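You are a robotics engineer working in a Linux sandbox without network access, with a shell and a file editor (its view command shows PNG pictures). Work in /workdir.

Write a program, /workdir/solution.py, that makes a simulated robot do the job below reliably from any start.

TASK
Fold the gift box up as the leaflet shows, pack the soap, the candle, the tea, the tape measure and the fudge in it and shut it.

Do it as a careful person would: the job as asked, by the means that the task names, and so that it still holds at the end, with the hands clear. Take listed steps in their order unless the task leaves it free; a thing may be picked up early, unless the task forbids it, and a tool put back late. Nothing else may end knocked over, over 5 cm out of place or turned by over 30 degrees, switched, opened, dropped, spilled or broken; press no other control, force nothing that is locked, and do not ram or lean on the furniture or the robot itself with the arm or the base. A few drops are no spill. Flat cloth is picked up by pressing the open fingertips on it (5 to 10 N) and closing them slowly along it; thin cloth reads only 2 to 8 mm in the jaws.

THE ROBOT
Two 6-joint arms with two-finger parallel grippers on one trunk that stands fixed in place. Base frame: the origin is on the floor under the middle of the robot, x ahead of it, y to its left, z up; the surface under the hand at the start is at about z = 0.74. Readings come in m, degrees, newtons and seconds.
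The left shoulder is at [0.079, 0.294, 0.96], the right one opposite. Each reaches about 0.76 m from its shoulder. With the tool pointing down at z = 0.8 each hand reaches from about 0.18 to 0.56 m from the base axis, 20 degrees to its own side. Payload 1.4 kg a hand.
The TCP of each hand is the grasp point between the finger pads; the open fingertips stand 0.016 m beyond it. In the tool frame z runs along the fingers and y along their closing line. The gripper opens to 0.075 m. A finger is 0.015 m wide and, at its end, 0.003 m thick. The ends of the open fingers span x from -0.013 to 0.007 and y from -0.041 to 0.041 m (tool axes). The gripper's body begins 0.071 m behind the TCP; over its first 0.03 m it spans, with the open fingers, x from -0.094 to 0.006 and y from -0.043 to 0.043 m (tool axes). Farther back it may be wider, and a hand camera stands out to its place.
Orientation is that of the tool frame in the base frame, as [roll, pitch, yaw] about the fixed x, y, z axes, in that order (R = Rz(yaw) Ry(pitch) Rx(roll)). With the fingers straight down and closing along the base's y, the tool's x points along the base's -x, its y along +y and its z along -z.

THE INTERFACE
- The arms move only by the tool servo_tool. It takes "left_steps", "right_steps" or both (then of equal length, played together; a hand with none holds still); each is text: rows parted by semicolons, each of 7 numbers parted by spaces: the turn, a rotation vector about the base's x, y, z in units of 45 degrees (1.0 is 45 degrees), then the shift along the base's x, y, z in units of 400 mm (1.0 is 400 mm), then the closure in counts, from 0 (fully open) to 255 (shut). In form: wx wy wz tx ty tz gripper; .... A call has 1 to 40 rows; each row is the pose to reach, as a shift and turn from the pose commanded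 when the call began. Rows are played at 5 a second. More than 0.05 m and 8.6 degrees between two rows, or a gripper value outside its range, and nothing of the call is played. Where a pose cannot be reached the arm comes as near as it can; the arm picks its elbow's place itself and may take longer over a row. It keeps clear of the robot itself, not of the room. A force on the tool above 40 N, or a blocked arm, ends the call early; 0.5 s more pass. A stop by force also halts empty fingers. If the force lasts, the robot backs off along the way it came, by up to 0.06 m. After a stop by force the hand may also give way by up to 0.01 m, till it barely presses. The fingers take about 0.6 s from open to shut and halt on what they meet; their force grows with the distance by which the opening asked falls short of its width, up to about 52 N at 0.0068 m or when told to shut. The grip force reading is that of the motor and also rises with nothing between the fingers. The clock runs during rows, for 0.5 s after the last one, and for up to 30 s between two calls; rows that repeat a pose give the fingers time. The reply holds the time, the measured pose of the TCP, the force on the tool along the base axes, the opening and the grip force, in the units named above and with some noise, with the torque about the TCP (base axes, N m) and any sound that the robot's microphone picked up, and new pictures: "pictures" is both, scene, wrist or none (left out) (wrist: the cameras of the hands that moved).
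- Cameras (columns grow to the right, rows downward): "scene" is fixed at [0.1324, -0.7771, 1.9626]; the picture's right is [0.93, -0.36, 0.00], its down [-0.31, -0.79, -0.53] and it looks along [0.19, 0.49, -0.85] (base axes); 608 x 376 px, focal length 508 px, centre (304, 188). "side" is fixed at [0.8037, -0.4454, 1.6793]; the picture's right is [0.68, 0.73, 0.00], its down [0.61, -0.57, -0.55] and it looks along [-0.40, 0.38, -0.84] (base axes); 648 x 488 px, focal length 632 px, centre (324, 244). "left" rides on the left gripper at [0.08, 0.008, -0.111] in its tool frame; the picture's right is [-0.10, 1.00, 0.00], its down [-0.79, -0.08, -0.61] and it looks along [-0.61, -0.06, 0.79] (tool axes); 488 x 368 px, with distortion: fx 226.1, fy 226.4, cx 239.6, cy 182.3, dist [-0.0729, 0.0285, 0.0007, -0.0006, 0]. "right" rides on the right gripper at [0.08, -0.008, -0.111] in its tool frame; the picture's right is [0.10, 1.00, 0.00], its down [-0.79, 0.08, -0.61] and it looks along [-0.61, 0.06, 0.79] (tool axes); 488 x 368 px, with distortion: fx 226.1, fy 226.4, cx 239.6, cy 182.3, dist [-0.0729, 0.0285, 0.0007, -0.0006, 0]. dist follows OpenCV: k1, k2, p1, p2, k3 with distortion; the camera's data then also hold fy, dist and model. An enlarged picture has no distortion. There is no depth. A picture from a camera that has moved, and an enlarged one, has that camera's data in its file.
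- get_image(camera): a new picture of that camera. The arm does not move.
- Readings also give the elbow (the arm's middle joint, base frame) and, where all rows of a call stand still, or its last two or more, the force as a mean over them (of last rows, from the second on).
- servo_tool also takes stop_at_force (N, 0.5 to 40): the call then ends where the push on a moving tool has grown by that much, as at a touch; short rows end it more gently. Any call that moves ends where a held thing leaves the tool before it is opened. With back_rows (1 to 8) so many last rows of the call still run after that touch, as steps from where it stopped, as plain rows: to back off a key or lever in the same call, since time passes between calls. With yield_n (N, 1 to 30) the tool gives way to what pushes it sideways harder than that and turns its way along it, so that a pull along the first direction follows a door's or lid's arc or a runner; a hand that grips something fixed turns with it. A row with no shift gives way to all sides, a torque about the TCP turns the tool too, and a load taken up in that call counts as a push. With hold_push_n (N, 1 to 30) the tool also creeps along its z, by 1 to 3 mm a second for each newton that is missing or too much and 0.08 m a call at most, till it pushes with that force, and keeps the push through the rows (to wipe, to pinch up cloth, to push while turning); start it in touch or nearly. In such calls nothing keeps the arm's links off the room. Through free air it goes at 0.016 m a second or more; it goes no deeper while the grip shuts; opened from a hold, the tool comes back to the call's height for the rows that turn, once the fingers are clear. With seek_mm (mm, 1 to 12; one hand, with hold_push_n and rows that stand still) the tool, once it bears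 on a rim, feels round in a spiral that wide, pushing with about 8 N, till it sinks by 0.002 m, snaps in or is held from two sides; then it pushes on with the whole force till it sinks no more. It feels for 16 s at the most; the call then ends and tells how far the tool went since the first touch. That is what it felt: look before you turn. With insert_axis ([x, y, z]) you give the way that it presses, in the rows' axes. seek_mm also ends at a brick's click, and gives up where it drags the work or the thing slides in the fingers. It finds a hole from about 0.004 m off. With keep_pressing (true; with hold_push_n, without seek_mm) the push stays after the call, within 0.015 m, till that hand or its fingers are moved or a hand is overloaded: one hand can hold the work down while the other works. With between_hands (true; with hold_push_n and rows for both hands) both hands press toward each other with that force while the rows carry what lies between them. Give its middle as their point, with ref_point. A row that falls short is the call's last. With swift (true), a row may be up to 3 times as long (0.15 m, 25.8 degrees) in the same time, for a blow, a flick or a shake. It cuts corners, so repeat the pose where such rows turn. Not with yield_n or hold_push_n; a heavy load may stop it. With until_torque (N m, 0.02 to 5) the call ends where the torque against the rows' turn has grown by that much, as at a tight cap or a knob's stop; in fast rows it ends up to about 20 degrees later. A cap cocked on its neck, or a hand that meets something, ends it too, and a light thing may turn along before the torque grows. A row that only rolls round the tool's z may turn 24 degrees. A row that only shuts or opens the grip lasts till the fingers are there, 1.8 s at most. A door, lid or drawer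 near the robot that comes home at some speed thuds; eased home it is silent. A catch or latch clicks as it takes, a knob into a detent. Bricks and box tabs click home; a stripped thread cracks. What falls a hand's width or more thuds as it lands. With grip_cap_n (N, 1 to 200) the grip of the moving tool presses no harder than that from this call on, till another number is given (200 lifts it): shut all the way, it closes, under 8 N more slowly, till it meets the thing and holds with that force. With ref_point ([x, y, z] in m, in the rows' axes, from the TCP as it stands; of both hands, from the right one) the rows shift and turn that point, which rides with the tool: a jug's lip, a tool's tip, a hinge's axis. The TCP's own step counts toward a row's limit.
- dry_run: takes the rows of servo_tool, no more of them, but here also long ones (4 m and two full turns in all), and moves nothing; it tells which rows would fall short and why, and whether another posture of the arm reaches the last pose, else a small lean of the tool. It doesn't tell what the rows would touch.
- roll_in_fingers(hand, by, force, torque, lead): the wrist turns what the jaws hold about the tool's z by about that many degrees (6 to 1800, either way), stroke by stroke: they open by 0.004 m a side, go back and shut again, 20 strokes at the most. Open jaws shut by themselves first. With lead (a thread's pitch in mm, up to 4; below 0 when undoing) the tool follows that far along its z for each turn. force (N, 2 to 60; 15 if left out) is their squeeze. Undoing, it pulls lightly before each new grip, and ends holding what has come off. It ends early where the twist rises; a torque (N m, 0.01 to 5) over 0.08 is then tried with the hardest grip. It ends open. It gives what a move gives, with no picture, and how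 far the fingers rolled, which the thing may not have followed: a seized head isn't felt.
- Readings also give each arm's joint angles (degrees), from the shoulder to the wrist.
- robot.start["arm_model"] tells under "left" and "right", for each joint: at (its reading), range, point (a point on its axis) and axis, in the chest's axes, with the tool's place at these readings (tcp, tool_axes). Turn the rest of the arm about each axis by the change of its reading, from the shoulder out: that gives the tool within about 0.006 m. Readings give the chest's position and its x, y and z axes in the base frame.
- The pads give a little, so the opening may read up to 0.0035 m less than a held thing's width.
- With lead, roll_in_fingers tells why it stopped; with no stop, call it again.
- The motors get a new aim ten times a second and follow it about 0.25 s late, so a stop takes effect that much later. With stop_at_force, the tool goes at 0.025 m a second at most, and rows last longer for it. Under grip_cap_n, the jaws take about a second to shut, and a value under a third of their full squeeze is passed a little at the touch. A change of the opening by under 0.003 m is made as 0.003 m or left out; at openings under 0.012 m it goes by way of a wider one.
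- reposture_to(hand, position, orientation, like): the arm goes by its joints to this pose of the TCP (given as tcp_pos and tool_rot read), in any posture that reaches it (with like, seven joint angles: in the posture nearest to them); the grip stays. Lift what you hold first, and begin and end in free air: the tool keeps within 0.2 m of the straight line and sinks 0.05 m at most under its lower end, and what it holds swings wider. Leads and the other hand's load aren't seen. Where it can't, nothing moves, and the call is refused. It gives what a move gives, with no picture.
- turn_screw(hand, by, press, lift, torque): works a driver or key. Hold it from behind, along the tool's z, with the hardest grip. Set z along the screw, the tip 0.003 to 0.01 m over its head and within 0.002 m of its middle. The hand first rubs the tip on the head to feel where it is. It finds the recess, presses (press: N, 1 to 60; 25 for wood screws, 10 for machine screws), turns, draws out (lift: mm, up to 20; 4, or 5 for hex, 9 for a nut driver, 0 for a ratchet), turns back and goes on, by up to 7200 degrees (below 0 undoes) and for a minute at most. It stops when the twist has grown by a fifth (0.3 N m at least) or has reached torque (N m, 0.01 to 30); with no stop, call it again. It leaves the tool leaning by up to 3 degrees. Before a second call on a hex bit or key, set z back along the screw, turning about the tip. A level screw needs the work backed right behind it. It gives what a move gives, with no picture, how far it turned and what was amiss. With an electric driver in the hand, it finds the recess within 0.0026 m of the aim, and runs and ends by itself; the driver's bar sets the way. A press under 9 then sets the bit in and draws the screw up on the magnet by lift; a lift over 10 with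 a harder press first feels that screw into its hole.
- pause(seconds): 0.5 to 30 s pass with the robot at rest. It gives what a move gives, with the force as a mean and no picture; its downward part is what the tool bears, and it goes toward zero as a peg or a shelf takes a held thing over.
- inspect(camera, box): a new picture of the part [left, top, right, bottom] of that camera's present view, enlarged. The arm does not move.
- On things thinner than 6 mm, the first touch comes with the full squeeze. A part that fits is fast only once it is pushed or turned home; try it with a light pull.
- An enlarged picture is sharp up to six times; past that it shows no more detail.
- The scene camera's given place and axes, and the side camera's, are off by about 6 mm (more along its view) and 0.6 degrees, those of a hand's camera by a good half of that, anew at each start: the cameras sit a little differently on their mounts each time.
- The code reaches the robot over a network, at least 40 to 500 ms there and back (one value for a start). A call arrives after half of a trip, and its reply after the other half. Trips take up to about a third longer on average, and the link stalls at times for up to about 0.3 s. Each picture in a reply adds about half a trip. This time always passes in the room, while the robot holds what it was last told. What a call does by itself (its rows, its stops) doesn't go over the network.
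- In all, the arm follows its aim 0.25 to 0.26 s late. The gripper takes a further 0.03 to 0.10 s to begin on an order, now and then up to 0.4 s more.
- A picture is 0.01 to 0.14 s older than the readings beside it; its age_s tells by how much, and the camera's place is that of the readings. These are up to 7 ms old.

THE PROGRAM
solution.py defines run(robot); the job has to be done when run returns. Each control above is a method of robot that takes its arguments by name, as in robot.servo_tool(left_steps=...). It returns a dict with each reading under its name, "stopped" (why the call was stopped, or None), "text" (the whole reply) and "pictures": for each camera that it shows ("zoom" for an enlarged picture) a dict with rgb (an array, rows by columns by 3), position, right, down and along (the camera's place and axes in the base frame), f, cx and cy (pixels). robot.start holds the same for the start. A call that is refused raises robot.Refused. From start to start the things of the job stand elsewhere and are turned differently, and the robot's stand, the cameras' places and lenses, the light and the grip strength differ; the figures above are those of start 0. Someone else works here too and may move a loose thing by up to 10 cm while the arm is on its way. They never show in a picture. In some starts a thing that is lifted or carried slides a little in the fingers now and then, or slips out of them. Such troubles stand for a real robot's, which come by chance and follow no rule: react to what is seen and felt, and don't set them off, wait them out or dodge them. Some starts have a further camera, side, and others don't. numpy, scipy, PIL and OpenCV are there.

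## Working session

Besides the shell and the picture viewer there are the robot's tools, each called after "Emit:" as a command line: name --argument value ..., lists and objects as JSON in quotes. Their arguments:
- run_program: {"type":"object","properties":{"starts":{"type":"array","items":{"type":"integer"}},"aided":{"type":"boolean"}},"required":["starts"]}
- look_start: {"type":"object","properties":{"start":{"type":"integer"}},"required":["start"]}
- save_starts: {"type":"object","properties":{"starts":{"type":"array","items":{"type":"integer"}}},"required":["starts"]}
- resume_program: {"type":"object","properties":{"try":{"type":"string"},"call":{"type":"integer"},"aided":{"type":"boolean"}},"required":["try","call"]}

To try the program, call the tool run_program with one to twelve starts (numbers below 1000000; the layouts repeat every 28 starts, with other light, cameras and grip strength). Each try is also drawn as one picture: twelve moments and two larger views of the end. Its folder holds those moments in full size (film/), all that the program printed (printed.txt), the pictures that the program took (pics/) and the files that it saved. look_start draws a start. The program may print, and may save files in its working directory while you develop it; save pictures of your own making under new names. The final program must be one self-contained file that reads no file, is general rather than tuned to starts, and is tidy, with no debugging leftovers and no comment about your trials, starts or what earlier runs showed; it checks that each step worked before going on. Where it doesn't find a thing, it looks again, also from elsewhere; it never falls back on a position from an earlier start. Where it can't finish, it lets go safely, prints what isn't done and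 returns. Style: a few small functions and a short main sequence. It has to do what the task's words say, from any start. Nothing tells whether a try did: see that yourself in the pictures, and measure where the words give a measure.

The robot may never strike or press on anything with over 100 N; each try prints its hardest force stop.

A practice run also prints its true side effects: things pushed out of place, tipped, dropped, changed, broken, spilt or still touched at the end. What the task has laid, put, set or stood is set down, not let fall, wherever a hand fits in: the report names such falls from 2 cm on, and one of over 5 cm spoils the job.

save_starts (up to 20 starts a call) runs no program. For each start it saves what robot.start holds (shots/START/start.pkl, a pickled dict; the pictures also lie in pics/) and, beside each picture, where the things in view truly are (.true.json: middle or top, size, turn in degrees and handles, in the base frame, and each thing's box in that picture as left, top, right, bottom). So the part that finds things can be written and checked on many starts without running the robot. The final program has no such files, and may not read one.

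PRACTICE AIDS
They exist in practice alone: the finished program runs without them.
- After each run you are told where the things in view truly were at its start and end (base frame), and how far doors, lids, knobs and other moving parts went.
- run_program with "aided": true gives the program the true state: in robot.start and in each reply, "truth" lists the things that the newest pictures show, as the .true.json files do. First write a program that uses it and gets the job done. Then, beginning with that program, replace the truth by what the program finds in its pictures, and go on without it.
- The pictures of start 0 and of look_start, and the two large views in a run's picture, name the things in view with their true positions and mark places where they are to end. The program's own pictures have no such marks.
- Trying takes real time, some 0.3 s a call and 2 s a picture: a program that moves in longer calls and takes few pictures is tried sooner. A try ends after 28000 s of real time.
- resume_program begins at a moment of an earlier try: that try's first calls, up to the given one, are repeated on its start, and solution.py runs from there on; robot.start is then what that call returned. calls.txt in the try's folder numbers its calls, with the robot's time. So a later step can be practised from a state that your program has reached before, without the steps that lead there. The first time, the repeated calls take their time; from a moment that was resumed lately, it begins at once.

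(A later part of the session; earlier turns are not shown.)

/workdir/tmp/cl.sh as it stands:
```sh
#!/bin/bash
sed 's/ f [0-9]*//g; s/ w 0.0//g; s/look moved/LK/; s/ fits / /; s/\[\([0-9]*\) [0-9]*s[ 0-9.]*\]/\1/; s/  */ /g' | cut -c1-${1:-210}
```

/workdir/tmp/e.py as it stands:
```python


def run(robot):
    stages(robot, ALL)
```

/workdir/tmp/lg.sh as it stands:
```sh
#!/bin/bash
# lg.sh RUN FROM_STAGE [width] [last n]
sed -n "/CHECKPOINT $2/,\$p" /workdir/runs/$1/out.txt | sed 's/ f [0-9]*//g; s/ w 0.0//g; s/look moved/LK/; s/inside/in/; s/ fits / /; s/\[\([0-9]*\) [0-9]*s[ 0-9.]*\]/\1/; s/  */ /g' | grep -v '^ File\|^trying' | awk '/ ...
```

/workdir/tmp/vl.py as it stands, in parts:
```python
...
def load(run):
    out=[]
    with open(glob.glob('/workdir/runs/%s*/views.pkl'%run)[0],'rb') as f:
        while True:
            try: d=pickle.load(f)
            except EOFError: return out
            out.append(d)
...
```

View /workdir/tmp/m.png

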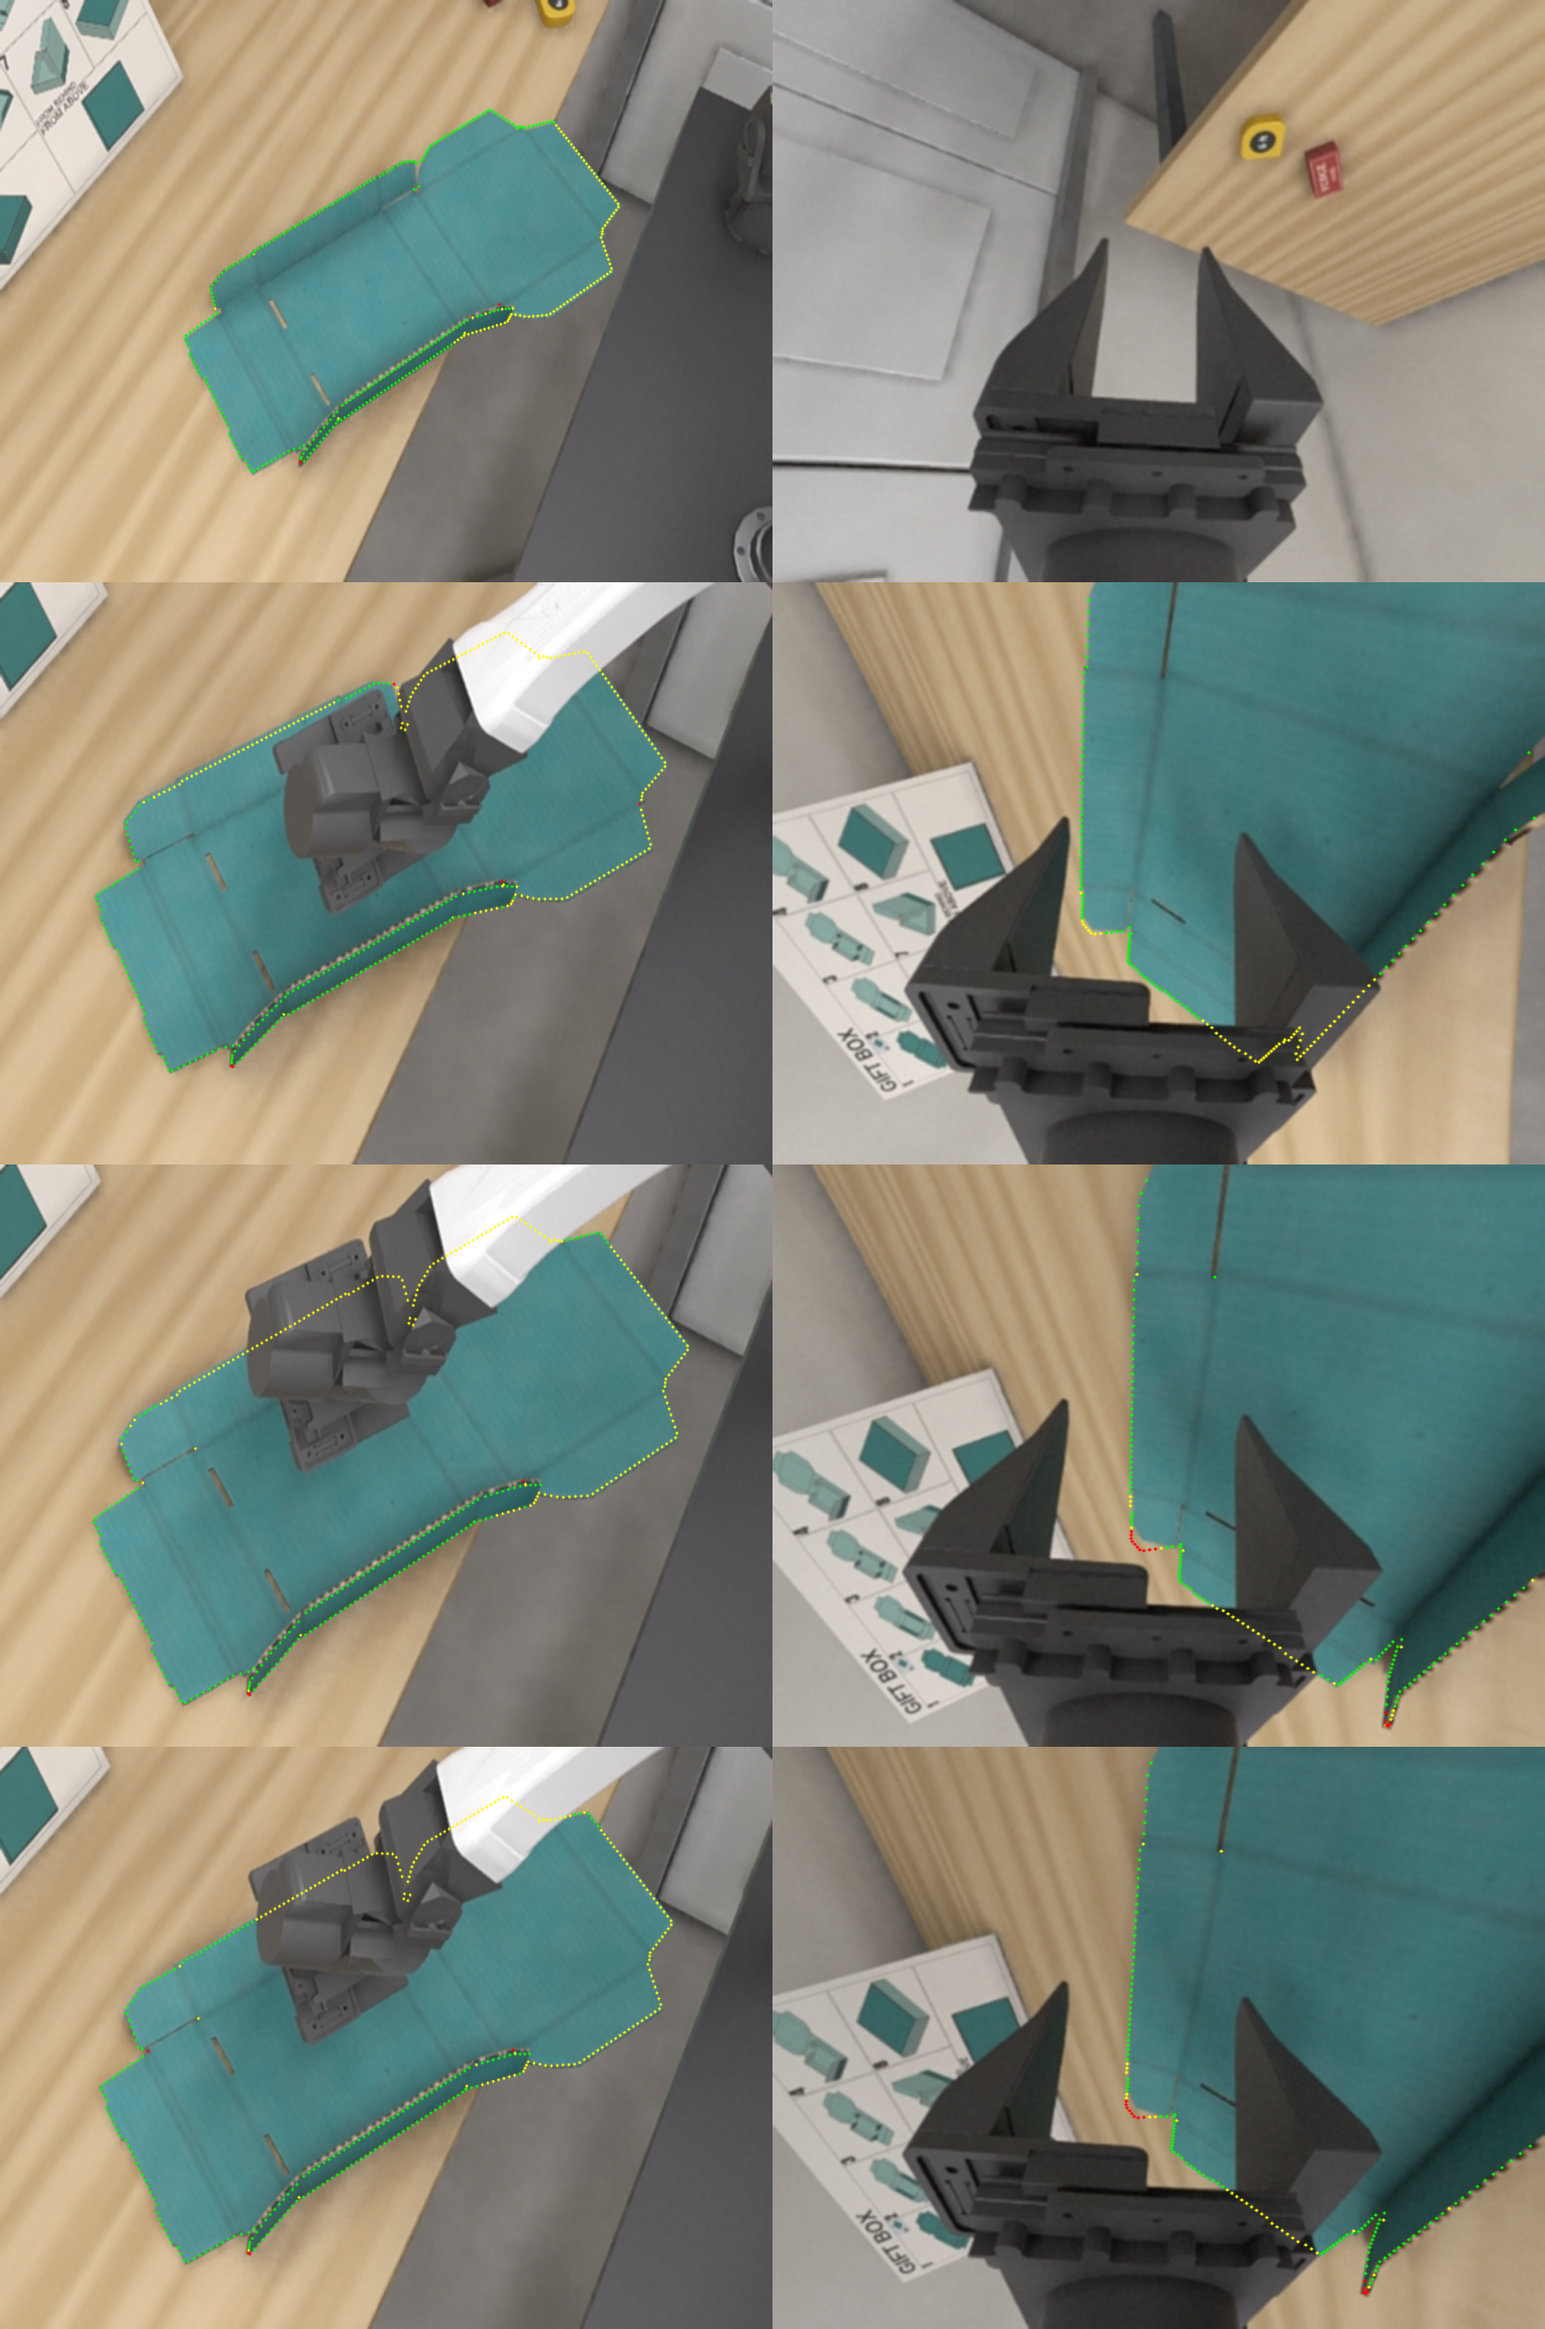

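```bash
cd /workdir; tmp/lg.sh 092_start71 clear 330 | tail -32; echo ======;  tmp/lg.sh 092_start77 ears 520 | head -24
```

```text
 ;191 pressed LS in 12 to 38 lean 29 | r -110,48,6 d 2,3,3 F -1,-2,25 w 75.0 ;192 closed | r -105,48,5 d 7,3,2 F 2,0,26 w 62.8 ;193 top LS=10.0 | r -101,45,21 d -1,0,2 F -4,-1,13 w 45.2
197 LK 4,-1,-0 327/8 err 2,-1,-0.5 LS=10.0(+2.2)
 ; skid 7,4 ;205 pressed LS in 19 to 65 lean 38 | r -106,-1,6 d -1,-1,3 F 0,-0,27 w 74.4 ;206 closed | r -103,-2,7 d -2,-2,4 F -2,-0,19 w 65.3 ; NOTE 207 stopped in row 12 (right hand): LIMIT at 40 N [0.0, 0.7, 0.9] [-1.7, 0.0, 0.9]
210 LK 6,1,1 288/8 err 1,-0,-0.2 LS=15.9(+1.5)
 ;215 pressed LS in 20 to 70 lean 38 LS=14.1 | r -102,2,6 d 2,2,3 F -0,-0,26 w 72.7 ;216 closed LS=15.5 | r -102,0,8 d -1,0,5 F -3,-2,19 w 63.2 ;217 top LS=55.6 | r -92,-1,26 d -0,-1,4 F -5,-1,13 w 52.5
221 LK 14,1,1 281/2 err 2,0,-0.3 LS=25.0(+0.1)
 ;226 pressed LS in 22 to 81 lean 38 RS=85.8 | r -102,48,9 d 0,3,6 F -1,0,27 w 74.7 ;227 closed LS=26.0 | r -99,47,9 d -1,2,6 F -1,1,18 w 65.3 ;228 top LS=79.2 | r -90,46,25 d -4,1,4 F -7,0,16 w 49.3
232 LK 3,-1,-0 291/5 err 2,-2,-0.6 LS=39.6(-1.0)
 ;237 pressed LS in 28 to 126 lean 38 LS=35.2 | r -95,0,6 d 1,0,3 F 1,-1,27 w 75.0 ; NOTE 238 stopped in row 6 (right hand): LIMIT at 40 N [0.7, -0.8, -0.1] [0.3, 0.5, 5.4]
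241 LK 3,0,1 289/4 err 2,-1,-0.1 LS=37.7(-0.8)
 ;246 pressed LS in 27 to 128 lean 38 | r -95,1,6 d 2,1,3 F 1,0,28 w 74.6 ;247 closed LS=44.2 | r -92,1,6 d 1,1,3 F -1,-1,18 w 62.1 ;248 top LS=128.3 | r -73,0,14 d -4,0,3 F -3,0,18 w 18.5
252 LK 2,1,0 287/5 err 2,-0,0.1 LS=68.3(-0.1)
 ;256 pressed LS in 47 to 149 lean 38 | r -76,2,6 d 0,2,3 F -0,-0,26 w 75.0 ;257 closed LS=75.6 | r -70,1,6 d 2,1,3 F -1,-1,20 w 60.3 ;258 top LBE=-13.3 LFE=-13.1 LS=142.8 | r -57,1,19 d -7,1,6 F -3,-1,16 w 24.2
262 LK 2,-1,-0 244/6 err -1,-0,-1.3 LS=79.3(+2.1) LBE=-1.3(+2.2) LFE=-1.0(+1.2)
 ;267 pressed LS in 57 to 162 lean 31 | r -66,1,6 d 1,1,3 F 1,-1,26 w 73.8 ;268 closed LS=85.7 | r -60,1,6 d 2,1,3 F -1,-1,20 w 59.3 ;269 top LBE=-21.1 LFE=-20.8 LS=146.1 | r -51,-1,23 d -12,-1,12 F -0,0,18 w 21.2
273 LK 6,0,1 262/2 err 3,-1,-0.5 LS=84.7(-0.5) LFE=-6.9(+3.2) LBE=-7.0(+7.9)!
 ;278 pressed LS in 57 to 161 lean 32 | r -67,0,6 d -0,0,3 F -1,-0,26 w 73.8 ;279 closed LS=91.0 | r -61,-0,7 d -0,-0,4 F -2,-1,20 w 59.2 ; NOTE 280 stopped in row 9 (right hand): LIMIT at 40 N [-0.8, -0.2, 0.4] [-0.4, -0.9, 2.9] ; unsure 19 307 ; NOTE 284 heard: thud, thud ; unsure 1 16
286 LK 204,134,-2 1/16 UNSURE err 169,-384,87.7 BOXWRONG
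CHECKPOINT sides 286
spot [0.415 0.111] 172 score 11.4 (here -99.0)
drag 0/11 by -40,-45 -40,271
 ;AGAIN no hold to slide the box by ; unsure 8 39 ; unsure 12 51
290 LK 7,54,8 12/51 UNSURE err 115,-374,95.5 BOXWRONG
spot [0.424 0.162] 180 score 12.0 (here -99.0)
drag 0/11 by 45,339 45,-172
 ;AGAIN no hold to slide the box by ; unsure 17 50 ; unsure 1 81
294 LK -35,-6,-7 1/81 UNSURE err 124,-409,88.2 BOXWRONG
spot [0.415 0.111] 172 score 11.4 (here -99.0)
drag 0/11 by -40,271 -45,-117
 ;AGAIN no hold to slide the box by
TROUBLE no hold to slide the box by

======
CHECKPOINT ears 359
 ;365 pressed IW in 12 to 42 lean 30 | l 4,-165,4 d 4,1,1 F -0,-1,25 w 74.9 ;366 closed | l 3,-160,3 d 3,6,1 F -2,-0,26 w 63.8 ;367 top IW=25.2 WT=13.3 | l 1,-162,22 d 1,-6,1 F -0,-4,22 w 51.2
371 LK -2,2,0 386/20 err 1,0,-0.9 RFE=89.1(+3.2) IW=4.0(-0.0)
 ;371 pin at [(0, 0.025, 0)]: [11.435 0.055] IW=7.3 WT=0.7 | l 8,-141,94 d -1,2,5 F 0,0,-0 w 75.0 ;378 let go FW=41.6 IW=10.0 | r -0,19,9 d -0,-6,6 F 0,3,23 ;380 rolled FW=89.2 IW=24.3 LFE=92.5 RFE=92.4 WT=60.3 | l -4,-79,50 d -4,15,-7 F -1,1,4 w 63.7 | r 0,18,9 d 0,-7,6 F 1,2,22 ;381 rolling FW=83.7 IW=29.8 LFE=89.0 RFE=88.9 WT=75.1 | l -3,-83,38 d -3,12,-13 F -2,4,6 w 63.9 | r 0,18,9 d 0,-7,6 F 1,2,22 ;382 rolling FW=84.9 IW=47.6 RS=87.8 WT=74.0 | l -4,-86,30 d -4,5,-14 F 1,2,4 w 58.8 | r 0,18,9 d 0,-7,6 F 1,2,23
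402 LK -1,-1,-0 340/18 err 2,0,0.0 IW=55.2(-0.0) FW=52.1(-3.0) LBE=91.1(-3.4)
 ;402 pin at [(0, 0.025, 0)]: [12. 0.053] IW=65.6 LFE=88.8 RFE=88.8 RS=86.3 WT=44.9 | l -3,-86,75 d -4,1,5 F -1,0,-2 w 30.4 | r -1,21,75 d -2,-5,5 F 1,0,-1 ;408 rolled FW=63.2 | l -3,-82,56 d -3,-0,1 F -0,-0,-3 w 75.0 | r 0,21,9 d 0,-4,6 F 2,1,25 ;409 rolling FW=83.3 | l -2,-68,59 d -2,2,3 F 2,-3,1 w 75.0 | r 0,21,9 d 0,-4,6 F 1,3,24 ;410 rolling FW=90.3 LFE=91.6 RFE=91.5 | l -1,-67,51 d -1,7,5 F -0,-2,2 w 61.1 | r -0,20,9 d -0,-5,6 F 2,3,26 ;411 rolling FW=86.0 IW=94.3 LFE=89.3 RFE=89.3 RS=89.2 WT=51.0 | l 7,-83,2
430 LK -1,-0,-0 339/16 err 1,-0,-0.2 IW=56.2(+0.0) FW=52.2(-3.2) LBE=91.0(-3.1)
 ;430 pin at [(0, 0.025, 0)]: [12. 0.053] IW=67.4 RS=86.3 WT=44.9 | l -0,-85,74 d -2,2,4 F 0,1,-2 w 30.6 | r -2,24,73 d -4,-1,3 F 0,0,-1 ;436 rolled | l 1,-93,47 d 1,-1,-2 F -0,-1,-1 w 75.0 | r -0,22,8 d -0,-3,5 F 2,3,23 ;437 rolling FW=63.1 | l -1,-81,55 d -1,1,0 F 0,-1,-2 w 75.0 | r -1,23,8 d -1,-2,5 F 1,1,24 ;438 rolling FW=83.3 | l -0,-68,57 d -0,2,1 F 2,-3,1 w 75.0 | r -2,22,9 d -2,-3,6 F 1,3,24 ;439 rolling FW=90.6 LFE=92.0 RFE=91.7 WT=44.0 | l -0,-72,47 d -0,2,2 F 0,-4,3 w 49.6 | r -2,22,9 d -2,-3,6 F 2,2,25
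458 LK -2,1,-0 326/17 err 2,1,-0.3 IW=56.4(-0.7) FW=52.2(-5.3)
 ;458 pin at [(0, 0.025, 0)]: [12. 0.053] IW=67.9 LFE=87.8 RFE=88.7 RS=86.3 WT=44.8 | l 0,-88,74 d -2,1,4 F -1,-1,-1 w 30.6 | r -1,23,74 d -3,-1,4 F 1,1,-2 ;464 rolled FW=67.8 | l -1,-79,56 d -1,2,1 F 2,-1,-1 w 75.0 | r -0,24,9 d -0,-1,6 F 2,1,23 ;465 rolling FW=85.6 LFE=89.1 | l -1,-67,57 d -1,2,0 F 2,-4,-0 w 75.0 | r -1,23,9 d -1,-2,6 F 2,1,23 ;466 rolling FW=90.5 LFE=91.9 RFE=91.6 | l -1,-66,51 d -1,8,5 F -0,-2,3 w 64.0 | r -1,23,9 d -1,-2,6 F 2,1,24 ;467 rolling FW=81.3 IW=89.5 LFE=88.6 RFE=88.6 WT=33.5 | l -1,
486 LK -2,-1,-0 332/18 err 1,-0,-0.4 IW=56.5(+0.3) FW=52.2(-4.2) LBE=90.8(-3.4) RS=86.3(+0.8)
 ;486 pin at [(0, 0.025, 0)]: [12. 0.053] IW=68.2 LFE=88.4 RFE=88.7 WT=44.9 | l 3,-88,76 d 1,-1,6 F -0,-1,-1 w 30.4 | r 0,27,69 d -1,1,-1 F -1,0,-0 ;492 rolled | l -2,-91,51 d -2,-2,-0 F 0,0,-1 w 74.9 | r 1,24,8 d 1,-1,5 F 2,2,25 ;493 rolling FW=66.1 | l -2,-80,57 d -2,0,1 F 2,-3,-1 w 75.0 | r 1,24,8 d 1,-1,5 F 1,3,25 ;494 rolling FW=84.9 | l 0,-66,57 d 0,2,0 F 2,-4,-1 w 75.0 | r 1,24,8 d 1,-1,5 F 2,2,25 ;495 rolling FW=90.6 LFE=92.4 RFE=92.7 WT=44.0 | l -0,-70,48 d -0,4,4 F 1,-2,1 w 55.3 | r 1,24,8 d 1,-1,5 F 3,3,
514 LK -2,0,-0 330/18 err 1,0,-0.5 IW=56.6(+1.6) FW=52.3(-5.9) LBE=90.8(-3.4)
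 ;514 pin at [(0, 0.025, 0)]: [12. 0.055] IW=68.4 LFE=87.9 RFE=88.7 RS=86.3 WT=44.8 | l 1,-88,76 d -1,-0,6 F 1,-0,-1 w 30.5 | r -1,23,70 d -3,-1,-0 F 1,1,-1 ;520 rolled | l -0,-92,50 d -0,-1,1 F 1,0,-1 w 75.0 | r 2,22,9 d 2,-3,6 F 3,2,26 ;521 rolling FW=63.0 | l 1,-81,56 d 1,-0,1 F 3,-2,-0 w 75.0 | r 2,21,9 d 2,-4,6 F 3,2,26 ;522 rolling FW=83.5 LFE=88.8 | l 1,-67,57 d 1,2,-0 F 3,-3,-1 w 75.0 | r 2,21,8 d 2,-4,5 F 2,4,26 ;523 rolling FW=90.5 LFE=91.9 RFE=91.7 WT=44.0 | l 1,-70,45 d 1,4,3 F 0,-3,3 w 52.4 | r 2,21,8 
542 LK -1,-1,-0 352/17 err 2,-1,-0.8 IW=56.7(-0.2) FW=52.3(-2.8)
 ;542 pin at [(0, 0.025, 0)]: [12. 0.053] IW=68.5 LFE=87.9 RS=86.3 WT=44.9 | l 0,-87,76 d -1,0,6 F -0,1,-0 w 30.4 | r -4,28,72 d -4,2,2 F 1,-0,-1 ;548 rolled | l 1,-93,50 d 1,-2,1 F -0,-1,-1 w 75.0 | r 3,22,8 d 3,-3,5 F 1,1,24 ;549 rolling FW=60.9 | l -1,-82,56 d -1,-1,1 F -0,-0,-1 w 75.0 | r 3,22,7 d 3,-3,4 F 1,3,24 ;550 rolling FW=84.7 LFE=88.9 | l -1,-66,61 d -1,4,4 F 2,-4,1 w 75.0 | r 3,22,7 d 3,-3,4 F 1,2,24 ;551 rolling FW=90.1 LFE=91.4 RFE=91.1 WT=44.1 | l 0,-67,50 d 0,8,6 F 0,-2,3 w 60.8 | r 3,22,8 d 3,-3,5
570 LK -1,1,-0 335/16 err 1,-0,-0.9 IW=56.7(+0.6) FW=52.2(-4.2) LBE=90.6(-3.4)
 ;AGAIN the inner wall does not click in
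576 LK -1,2,-0 287/29 err 1,2,-0.9
 ;576 pin at [(0, 0.025, 0)]: [12. 0.053]  ;581 rolled IW=68.5 LFE=87.7 RFE=88.7 RS=86.3 WT=44.8 | l 2,-93,51 d 2,-3,1 F -0,1,-2 w 75.0 | r 2,20,9 d 2,-5,6 F 2,2,24 ;582 rolling FW=68.9 | l 1,-81,57 d 1,-1,1 F 2,-2,-1 w 75.0 | r 2,20,9 d 2,-5,6 F 1,4,25 ;583 rolling FW=88.2 LFE=89.4 RFE=89.4 | l 1,-67,57 d 1,1,0 F 3,-4,0 w 75.0 | r 2,20,9 d 2,-5,6 F 1,2,24 ;584 rolling FW=90.5 LFE=91.9 RFE=91.6 | l 1,-70,48 d 1,4,5 F 1,-3,1 w 61.3 | r 2,20,9 d 2,-5,6 F 2,3,25 ;585 rolling FW=89.3 IW=105.6 LFE=89.6 RFE=89.6 RS=88.6 
603 LK -1,-4,-0 334/14 err 2,-0,-0.1 IW=56.9(+0.8) FW=52.3(-2.9) LFE=87.4(+2.5)
 ;603 pin at [(0, 0.025, 0)]: [12. 0.053] IW=68.9 RFE=88.4 RS=86.3 WT=44.8 | l 1,-86,74 d -0,-2,4 F -0,-1,-1 w 30.6 | r 0,27,72 d -0,-2,2 F 2,1,-1 ;609 rolled | l 1,-92,50 d 1,-1,0 F -0,-1,-1 w 75.0 | r 1,25,9 d 1,0,6 F 1,2,25 ;610 rolling FW=64.2 | l 0,-81,58 d 0,1,3 F 0,-1,-2 w 75.0 | r 1,25,9 d 1,0,6 F 1,4,25 ;611 rolling FW=83.5 LFE=88.8 | l -0,-68,59 d -0,2,2 F 3,-3,0 w 75.0 | r 1,25,9 d 1,0,6 F 2,3,25 ;612 rolling FW=90.2 LFE=91.6 RFE=91.2 | l 1,-65,49 d 1,9,6 F 1,-2,3 w 63.7 | r 1,25,9 d 1,-0,6 F 1,3,25 ;613
631 LK -5,-4,-0 339/20 err 2,-1,-0.3 IW=56.8(+0.2) FW=52.0(-3.7) LFE=87.5(+2.6)
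 ;631 pin at [(0, 0.025, 0)]: [12. 0.053] IW=68.9 RFE=88.1 RS=86.3 WT=44.7 | l 4,-84,75 d -2,0,5 F -1,0,-1 w 29.7 | r 3,29,69 d -2,0,-1 F 0,-0,-1 ;637 rolled | l 0,-90,50 d 0,-1,-1 F 0,-0,-2 w 75.0 | r -1,22,8 d -1,-3,5 F 2,3,26 ;638 rolling FW=65.9 | l -1,-80,55 d -1,-0,-0 F 1,-1,0 w 75.0 | r -2,23,8 d -2,-2,5 F 2,3,25 ;639 rolling FW=85.7 LFE=89.1 RFE=89.1 | l -0,-66,56 d -0,2,-1 F 3,-3,-1 w 75.0 | r -2,23,8 d -2,-2,5 F 3,2,26 ;640 rolling FW=90.1 LFE=91.6 RFE=91.6 | l 0,-68,46 d 0,6,3 F -0,-2,1 w 61.1 | r -2,22,
```

```bash
cd /workdir; tmp/lg.sh 092_start72 pack 600 | head -40;
```

```text
CHECKPOINT pack 734
spot [ 0.412 -0.013] 180 score 12.0 (here -99.0)
lead 11/11 by left 85,50,30
 ;737 led IW=98.6 | l 46,74,27 d -3,2,-3 F 2,-1,-0 w 2.1
740 LK -4,8,-3 429/16 err 0,3,-0.1 IW=89.5(+0.6)
 ;lift [0, -15] 54 ;744 holds wall IW=99.4 WT=81.0 | l 5,-86,23 d 5,2,-4 F -3,1,13 w 8.8 ;748 lifted FW=90.2 IW=98.0 LF=68.5 LID=11.9 WT=82.5 | l 4,-85,23 d 4,3,-4 F 0,-0,13 w 8.8
754 LK -1,4,-0 386/16 err -1,-0,-0.1 IW=89.5(+0.7) LID=-1.3(+1.3)
 ;sweep (180, 15) False tuck (0, -30) BW 10 LID -0 ;BEFORE SWEEP 754 ;758 holds wall IW=98.3 | l 6,-84,23 d 6,4,-4 F 0,0,12 w 9.1 ;761 swept LID=21.2 | l 6,-86,23 d 6,2,-4 F 1,-0,11 w 8.8 ;765 swept BW=90.5 LID=60.8 | r 1,22,94 d 1,-4,2 F -1,0,2 ;767 taken over FW=89.5 IW=96.7 LID=63.8 | r 2,25,89 d 2,-2,-4 F -1,0,0 ;769 key 0 LID=66.5 | r -2,100,38 d -2,2,-0 F 1,1,1 ;770 key 1 BW=89.5 LF=99.1 LID=68.9 | r -2,99,37 d -2,1,-1 F 3,11,2 ;771 key 2 BW=88.7 LID=69.7 | r -1,100,36 d -1,2,-2 F 3,12,3 ;772 key 3 BW=87.2 LID=81.1 | l 8,-38,75 d 8,-6,-9 F -1,-7,3 w 74.9 | r -2,100,37 d -2,2,-1 F 2,13,2 
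784 LK -4,-49,-2 310/6 err -0,-0,-0.2
 ;{} ;sweep (180, 0) True tuck (0, -15) BW 57 LID 49 ;BEFORE SWEEP 787 ;791 holds wall LBE=88.3 | l 6,-100,2 d 6,1,2 F 2,-4,12 ;794 swept BW=62.3 LID=61.6 LLW=88.2 RLW=89.5 | l 6,-100,2 d 6,1,2 F 1,-3,14 | r -0,77,94 d -0,10,11 F 4,9,10 ;798 swept BW=65.7 LBE=105.6 LF=69.7 LID=59.6 LLW=86.9 RBE=91.3 | r -3,64,93 d -3,-4,10 F 2,3,6 ;800 taken over LBE=106.5 LF=113.9 RBE=94.6 RLW=87.5 | r -4,63,92 d -4,-4,10 F 2,5,5 ;802 key 0 BW=61.3 LBE=99.0 LF=113.2 LID=62.0 RBE=91.5 | r -2,101,38 d -2,3,0 F 2,3,1 ;803 key 1 BW=55.0 LBE=92.9 LF=72.9 LID=32.2 RLW=88.2 RS=90.7 | r -1,82,37 d -1,-16,-1 F 2,2,-1 
817 LK -3,-58,2 333/12 err -0,0,-0.7
 ;{} ;sweep (180, 0) True tuck (0, -15) BW 44 LID 45 ;BEFORE SWEEP 819 ;823 holds wall | l 7,-98,2 d 7,3,2 F 1,-2,12 ;826 swept BW=63.5 LID=61.1 | l 7,-98,2 d 7,3,2 F 1,-2,13 | r -1,80,93 d -1,13,10 F 4,8,7 ;830 swept BW=66.5 LBE=109.1 LF=69.4 LID=59.3 LLW=86.0 RBE=95.7 RLW=87.3 | r -4,65,92 d -4,-2,9 F 3,4,6 ;832 taken over LBE=109.8 LF=111.6 RBE=100.6 RLW=86.1 | r -5,63,92 d -5,-4,9 F 2,5,4 ;834 key 0 BW=60.2 LBE=98.4 LF=113.6 LID=62.5 RBE=91.5 | r 1,104,34 d 1,6,-4 F 2,2,1 ;835 key 1 BW=56.4 LBE=93.1 LF=72.4 LID=30.6 RS=90.0 | r 6,81,38 d 6,-17,0 F 2,2,-0 ;836 key 2 BW=52.3 LF=70.6 LID=28.5
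849 LK -2,-60,1 336/10 err -0,-1,-0.2
 ;{'RFE': 89.6} ;sweep (180, 0) True tuck (0, -15) BW 46 LID 44 ;BEFORE SWEEP 851 ;855 holds wall | l 6,-99,2 d 6,2,2 F 0,-1,13 ;858 swept BW=63.1 LID=61.3 | l 6,-100,2 d 6,1,2 F 1,-2,12 | r -0,78,92 d -0,12,11 F 3,8,8 ;862 swept BW=66.3 LBE=110.2 LID=59.5 RBE=101.1 | r -3,64,92 d -3,-2,10 F 5,5,5 ;864 taken over BW=67.9 LBE=114.3 LF=103.4 LLW=85.3 RBE=110.4 RLW=83.9 RS=89.1 | r -4,62,92 d -4,-4,10 F 1,3,3 ;866 key 0 BW=70.4 LBE=119.6 LF=104.8 LID=58.3 LLW=87.9 LS=90.3 RBE=126.3 RLW=82.6 | r 2,97,37 d 2,-1,-1 F 3,1,0 ; NOTE 867 stopped in row 6 (left hand): the arm was blocked (hand on somethi
874 LK -6,-25,0 323/6 err -1,-0,-0.1
 ;{'RFE': 89.9, 'WT': 82.5} ;sweep (180, 15) True tuck (0, -15) BW 58 LID 50 ;BEFORE SWEEP 876 ;880 holds wall LBE=93.2 RBE=91.3 | l 3,-95,2 d 3,6,2 F 2,-3,15 ;883 swept BW=62.7 LID=61.5 LLW=86.7 | l 3,-96,2 d 3,5,2 F 2,-2,15 | r 1,82,95 d 1,16,13 F 5,11,11 ;887 swept BW=67.1 LBE=111.5 LF=70.6 LID=59.1 LLW=84.9 LS=89.3 RBE=108.4 | r -3,61,95 d -3,-5,13 F 1,4,6 ;889 taken over BW=69.9 LBE=117.2 LF=73.7 LID=58.0 RBE=119.6 | r -1,60,88 d -1,-7,6 F 1,2,3 ;891 key 0 LBE=116.3 RBE=118.7 | r -0,95,36 d -0,-3,-2 F 2,2,-0 ;892 key 1 BW=64.3 LBE=103.0 LF=118.4 LID=60.3 RBE=96.1 | r 6,91,35 d 6,-7,-3 F 1
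906 LK 4,-85,2 273/7 err -2,-1,-0.1 IW=89.5(+0.7) LF=80.3(-9.0)! RLW=83.8(+4.0)
 ;{'RFE': 89.9, 'WT': 82.5, 'FW': 89.5, 'IW': 96.6, 'RS': 88.7, 'LF': 80.3, 'RLW': 83.8, 'LFE': 89.9} ;sweep (180, 30) True tuck (0, -15) BW 55 LID 49 ;BEFORE SWEEP 908 ;912 holds wall FW=90.5 IW=96.5 LFE=90.6 RFE=90.7 | l -1,-91,48 d -1,10,48 F 1,-6,32 ;915 swept BW=63.5 LID=61.2 | l -1,-90,48 d -1,11,48 F 1,-7,29 | r 0,83,98 d 0,16,15 F 7,13,11 ;919 swept BW=68.4 LBE=117.0 LID=58.5 RBE=112.3 | r -7,61,99 d -7,-6,16 F 1,4,4 ;921 taken over BW=70.5 LBE=121.0 LF=81.6 RBE=121.0 RLW=83.1 | r -7,59,97 d -7,-8,14 F 1,3,3 ;923 key 0 BW=73.2 LBE=122.5 LF=76.7 LID=57.3 LLW=85.1 LS=89.3 RBE=125.4 | r 1
933 LK -35,-29,-20 218/36 err -2,-1,-0.9 LF=75.9(-4.9) IW=89.5(+0.6)
 ;{'RLW': 83.8, 'RS': 89.0, 'LF': 75.9, 'WT': 82.6, 'FW': 89.5} ;AGAIN the lid does not stay shut
937 LK 0,0,-0 225/36 err -2,-1,-0.9 LF=75.9(-5.2)
 ;sweep (0, 15) True tuck (0, -15) BW 56 LID 51 ;BEFORE SWEEP 937 ;941 holds wall BW=53.4 FW=89.5 IW=96.4 LBE=93.2 LFE=89.6 RBE=91.3 | l 12,-103,4 d 12,-2,4 F 2,-2,16 ;945 swept BW=63.3 LID=61.2 RBE=95.7 RLW=83.9 | l 12,-103,3 d 12,-2,3 F 4,-0,18 | r -12,72,101 d -12,6,19 F 2,9,6 ;949 swept BW=67.2 LBE=111.7 LID=59.1 RBE=107.2 | r -12,64,102 d -12,-2,20 F -1,5,5 ;951 taken over BW=68.3 LBE=113.5 LF=105.5 RBE=111.5 | r -11,62,102 d -11,-4,20 F 0,5,5 ;953 key 0 LBE=112.2 | r -3,101,36 d -3,3,-2 F 2,4,2 ;954 key 1 BW=39.5 LBE=93.1 LF=122.7 LID=73.9 LLW=85.9 RBE=91.4 | r -3,121,20 d -3,23,-18 F 1,
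971 LK -7,21,-13 119/75 UNSURE err -4,85,0.5 BOXWRONG LF=81.6(-10.9)! LID=42.7(+13.0)!
 ;{'RLW': 84.6, 'RS': 89.0, 'LF': 81.6, 'RBE': 91.0, 'LID': 42.7} ;sweep (0, 0) True tuck (0, -15) BW 58 LID 56 ;BEFORE SWEEP 973 ;977 holds wall BW=46.4 | l 7,-102,25 d 7,-1,25 F 2,-3,23 ;981 swept | l 4,-99,25 d 4,2,25 F 1,-2,22 | r -4,65,75 d -4,-2,-7 F 0,4,-0 ;985 swept LID=43.6 | r -3,64,76 d -3,-2,-6 F 1,5,1 ;987 taken over BW=39.4 LF=82.4 | r -1,63,77 d -1,-3,-6 F -1,4,-0 ;989 key 0 | r -2,97,38 d -2,-1,-0 F -1,3,0 ;990 key 1 BW=34.0 LID=40.3 | r -2,69,61 d -2,-29,23 F 0,5,-2 ;991 key 2 | r -2,70,60 d -2,-28,22 F 0,8,-2 ;992 key 3 BW=33.3 LID=43.4 | l 23,12,64 d 23,44,-21 F 2,-1,2 w 74.
1007 LK 2,25,1 112/104 UNSURE err -2,108,-0.0 BOXWRONG RLW=84.5(-5.5) LF=63.9(+6.9)! LID=42.0(+17.8)!
 ;{'RLW': 84.5, 'RS': 89.0, 'LF': 63.9, 'RBE': 91.0, 'LID': 42.0} ;sweep (0, 0) True tuck (0, -15) BW 58 LID 60 ;BEFORE SWEEP 1009 ;1013 holds wall BW=44.2 | l 13,-98,6 d 13,3,6 F 3,-1,17 ;1017 swept | l 12,-98,6 d 12,3,6 F 3,-1,16 | r -2,64,77 d -2,-2,-4 F -0,5,0 ;1021 swept | r -1,64,77 d -1,-2,-5 F 0,4,0 ;1023 taken over BW=35.8 LF=69.4 LID=41.3 | r -0,63,77 d -0,-3,-5 F 0,4,0 ;1025 key 0 | r -2,97,42 d -2,-1,4 F -0,3,0 ;1026 key 1 BW=30.1 LID=38.9 | r 1,66,65 d 1,-32,27 F 1,6,-0 ;1027 key 2 LID=39.6 | r 0,66,65 d 0,-32,27 F -1,7,-1 ;1028 key 3 BW=21.1 LID=54.7 | l 21,6,66 d 21,38,-19 F 2,-
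1043 LK 4,71,2 97/158 UNSURE err -0,169,0.8 BOXWRONG RLW=84.5(-8.4)! RS=89.2(-12.8)!
 ;{'RLW': 84.5, 'RS': 89.2, 'LF': 69.4, 'RBE': 88.9} ;sweep (180, 0) True tuck (0, -15) BW 93 LID 33 ;BEFORE SWEEP 1045 ;1049 holds wall | l 9,-100,24 d 9,1,24 F 1,-3,23 ;1052 swept | l 9,-96,23 d 9,5,23 F 0,-3,24 | r -6,64,81 d -6,-2,-1 F 0,4,1 ;1056 swept | r -5,63,82 d -5,-4,-1 F 0,2,1 ;1058 taken over BW=8.6 LF=82.3 LID=47.2 | r -5,63,81 d -5,-4,-1 F 1,2,-0 ;1060 key 0 | r -5,96,44 d -5,-2,6 F -0,1,-0 ;1061 key 1 BW=4.0 LF=68.3 LID=44.0 | r -9,72,58 d -9,-26,20 F -0,4,-2 ;1062 key 2 BW=0.0 LF=64.0 LID=49.4 | r -9,72,57 d -9,-26,19 F -0,6,-2 ;1063 key 3 | l 18,-7,75 d 18,25,-9 F 4,-5,7 w 74
1077 LK 2,63,-1 94/127 UNSURE err 1,228,-0.3 BOXWRONG RS=89.2(-7.6)! RLW=84.5(-6.5)!
 ;{'RS': 89.2, 'RLW': 84.5, 'RBE': 88.9} ;sweep (180, -15) True tuck (0, -15) BW 89 LID 58 ;BEFORE SWEEP 1079 ;1083 holds wall BW=-0.1 LID=42.4 | l 14,-102,5 d 14,-1,5 F 3,-2,18 ;1086 swept | l 14,-102,4 d 14,-1,4 F 3,-2,18 | r -8,63,83 d -8,-3,1 F 1,3,0 ;1090 swept BW=1.3 | r -6,63,82 d -6,-4,-0 F -0,2,0 ;1092 taken over | r -7,62,81 d -7,-4,-1 F -1,2,-0 ;1094 key 0 LID=39.8 | r -5,93,42 d -5,-5,4 F 1,1,0 ;1095 key 1 BW=0.0 LF=69.0 LID=27.4 | r -14,66,56 d -14,-32,18 F -0,1,0 ;1096 key 2 LF=59.9 | r -15,64,57 d -15,-34,19 F -1,4,-2 ;1097 key 3 LF=70.9 | l 21,6,70 d 21,38,-15 F -0,-1,4 w 74.9 
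1111 LK 2,-2,0 129/92 UNSURE err 1,230,0.2 BOXWRONG RS=89.2(+6.7)!
 ;{'RS': 89.2, 'RBE': 88.9}
CHECKPOINT shut 1113
```

```bash
cd /workdir; ls runs/092_start71/pics | tail -16; sed -n '276,287p' runs/092_start71/calls.txt; cat mont.py | head -20; sed -n '/CHECKPOINT ears/,$p' runs/092_start77/out.txt | head -32 | tmp/cl.sh 200
```

```text
332_zoom.json
332_zoom.png
333_left.json
333_left.png
334_zoom.json
334_zoom.png
335_left.json
335_left.png
336_zoom.json
336_zoom.png
337_left.json
337_left.png
338_zoom.json
338_zoom.png
339_left.json
339_left.png
276 676.6 s servo_tool
277 677.9 s servo_tool
278 681.0 s servo_tool
279 683.4 s servo_tool
280 686.1 s servo_tool
281 689.5 s servo_tool
282 689.9 s inspect
283 690.4 s get_image
284 697.9 s servo_tool
285 698.2 s inspect
286 698.8 s get_image
287 702.1 s inspect
import sys, cv2, numpy as np
ims = [cv2.imread(f) for f in sys.argv[2:]]
n = int(sys.argv[1]); w = 1500 // n
ims = [cv2.resize(i, (w, w * 3 // 4)) for i in ims]
ims = [(255 * (i / 255.) ** .75).astype(np.uint8) for i in ims]
ims += [0 * ims[0]] * (-len(ims) % n)
cv2.imwrite('/workdir/tmp/a.png', np.vstack([np.hstack(ims[i:i + n]) for i in range(0, len(ims), n)]))
CHECKPOINT ears 359
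365 pressed IW inside 12 to 42 lean 30 | l 4,-165,4 d 4,1,1 F -0,-1,25 w 74.9
366 closed | l 3,-160,3 d 3,6,1 F -2,-0,26 w 63.8
367 top IW=25.2 WT=13.3 | l 1,-162,22 d 1,-6,1 F -0,-4,22 w 51.2
371 LK -2,2,0 386/20 err 1,0,-0.9 RFE=89.1(+3.2) IW=4.0(-0.0)
371 pin at [(0, 0.025, 0)]: [11.435 0.055] IW=7.3 WT=0.7 | l 8,-141,94 d -1,2,5 F 0,0,-0 w 75.0
378 let go FW=41.6 IW=10.0 | r -0,19,9 d -0,-6,6 F 0,3,23
380 rolled FW=89.2 IW=24.3 LFE=92.5 RFE=92.4 WT=60.3 | l -4,-79,50 d -4,15,-7 F -1,1,4 w 63.7 | r 0,18,9 d 0,-7,6 F 1,2,22
381 rolling FW=83.7 IW=29.8 LFE=89.0 RFE=88.9 WT=75.1 | l -3,-83,38 d -3,12,-13 F -2,4,6 w 63.9 | r 0,18,9 d 0,-7,6 F 1,2,22
382 rolling FW=84.9 IW=47.6 RS=87.8 WT=74.0 | l -4,-86,30 d -4,5,-14 F 1,2,4 w 58.8 | r 0,18,9 d 0,-7,6 F 1,2,23
383 rolling FW=87.7 IW=74.7 RS=88.9 WT=78.5 | l -4,-93,20 d -4,-8,-20 F 1,1,3 w 43.0 | r 0,18,9 d 0,-7,6 F 0,4,23
384 rolling IW=79.3 WT=79.2 | l -1,-89,17 d -1,-9,-17 F 2,0,3 w 34.8 | r 0,18,9 d 0,-7,6 F 1,2,22
385 rolling IW=72.3 WT=78.0 | l 1,-82,17 d 1,-1,-11 F 2,-1,1 w 31.9 | r 0,18,9 d 0,-7,6 F 1,1,22
386 rolling IW=77.5 | l 1,-82,15 d 1,-1,-6 F 2,-3,3 w 26.7 | r 0,18,9 d 0,-7,6 F 1,1,22
387 rolling IW=74.8 RS=88.2 | l 2,-79,4 d 2,-2,-2 F 0,-5,16 w 31.1 | r 0,18,9 d 0,-7,6 F -0,2,21
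388 rolling FW=90.1 IW=112.1 LFE=89.7 RFE=89.7 WT=67.9 | l 1,-90,4 d 1,-2,-2 F -4,0,-0 w 8.6 | r -0,18,9 d -0,-7,6 F 1,2,22
389 rolling IW=108.2 | l 0,-90,12 d 0,-3,-11 F -0,-3,-4 w 11.8 | r -0,19,9 d -0,-6,6 F 1,2,23
390 rolling IW=109.8 WT=70.3 | l 1,-90,11 d 1,-2,-10 F -4,0,-1 w 9.0 | r 0,18,9 d 0,-7,6 F 1,2,23
391 rolling FW=88.2 IW=92.8 RS=86.7 WT=58.2 | l -3,-79,5 d -3,-2,-2 F 2,-7,17 w 31.4 | r 0,18,9 d 0,-7,6 F -0,2,21
392 rolling FW=90.1 IW=113.1 RS=88.2 WT=66.9 | l -3,-90,4 d -3,-2,-2 F -6,-1,-0 w 8.3 | r 0,19,9 d 0,-6,6 F -0,2,22
393 rolling IW=109.6 | l -3,-90,10 d -3,-4,-13 F -1,-4,-6 w 11.6 | r 0,19,9 d 0,-6,6 F 1,2,24
394 rolling IW=110.6 WT=69.4 | l -1,-89,8 d -1,-2,-14 F -4,-2,0 w 9.0 | r 0,19,9 d 0,-6,6 F 1,4,24
395 rolling FW=88.2 IW=90.9 RS=86.9 WT=60.4 | l -1,-79,4 d -1,-1,-2 F 3,-7,16 w 31.4 | r -0,19,9 d -0,-6,6 F -0,3,21
396 rolling FW=90.0 IW=111.5 RS=88.2 WT=68.5 | l -0,-89,4 d -0,-1,-2 F -4,0,0 w 8.6 | r 0,19,9 d 0,-6,6 F 0,2,23
397 rolling IW=108.4 WT=66.5 | l -1,-89,11 d -1,-2,-12 F 0,-3,-1 w 13.2 | r 0,19,9 d 0,-6,6 F 0,3,23
398 rolling IW=110.3 WT=69.7 | l 1,-90,9 d 1,-2,-12 F -4,0,-0 w 9.0 | r 0,19,9 d 0,-6,6 F 1,3,23
402 LK -1,-1,-0 340/18 err 2,0,0.0 IW=55.2(-0.0) FW=52.1(-3.0) LBE=91.1(-3.4)
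402 pin at [(0, 0.025, 0)]: [12. 0.053] IW=65.6 LFE=88.8 RFE=88.8 RS=86.3 WT=44.9 | l -3,-86,75 d -4,1,5 F -1,0,-2 w 30.4 | r -1,21,75 d -2,-5,5 F 1,0,-1
408 rolled FW=63.2 | l -3,-82,56 d -3,-0,1 F -0,-0,-3 w 75.0 | r 0,21,9 d 0,-4,6 F 2,1,25
409 rolling FW=83.3 | l -2,-68,59 d -2,2,3 F 2,-3,1 w 75.0 | r 0,21,9 d 0,-4,6 F 1,3,24
410 rolling FW=90.3 LFE=91.6 RFE=91.5 | l -1,-67,51 d -1,7,5 F -0,-2,2 w 61.1 | r -0,20,9 d -0,-5,6 F 2,3,26
411 rolling FW=86.0 IW=94.3 LFE=89.3 RFE=89.3 RS=89.2 WT=51.0 | l 7,-83,22 d 7,-2,-19 F 1,2,1 w 38.1 | r -0,21,9 d -0,-4,6 F 2,1,25
```

```bash
cd /workdir; ls runs/092_start71/pics | tail -44 | grep png | tr '\n' ' '; python3 - <<'E'
exec(open('/workdir/tmp/vl.py').read())
V=load('092_start71'); ims=[]
for d in V:
    if 270<=d['n']<=286:
        im=cv2.imdecode(d['png'],1); cv2.imwrite('/tmp/v%d.png'%d['n'],im[...,::-1]); print(d['n'],d['camera'],im.shape, [(t['name'],t.get('centre'),t.get('now')) for t in d['truth'] if t['name']=='gift box'])
E
python3 mont.py 2 /tmp/v272.png /tmp/v273.png /tmp/v282.png /tmp/v283.png
```

```text
272_zoom.png 273_right.png 282_zoom.png 283_right.png 294_zoom.png 295_right.png 305_zoom.png 306_right.png 316_zoom.png 317_right.png 327_zoom.png 328_right.png 330_zoom.png 331_right.png 332_zoom.png 333_left.png 334_zoom.png 335_left.png 336_zoom.png 337_left.png 338_zoom.png 339_left.png 272 scene (376, 608, 3) [('gift box', [0.345, -0.084, 0.741], None)]
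273 right (368, 488, 3) [('gift box', [0.345, -0.084, 0.741], None)]
282 scene (376, 608, 3) [('gift box', [0.309, -0.074, 0.741], None)]
283 right (368, 488, 3) [('gift box', [0.309, -0.074, 0.741], None)]
285 scene (376, 608, 3) [('gift box', [-0.275, -0.32, 0.048], None)]
286 right (368, 488, 3) [('gift box', [-0.275, -0.32, 0.048], None)]
```

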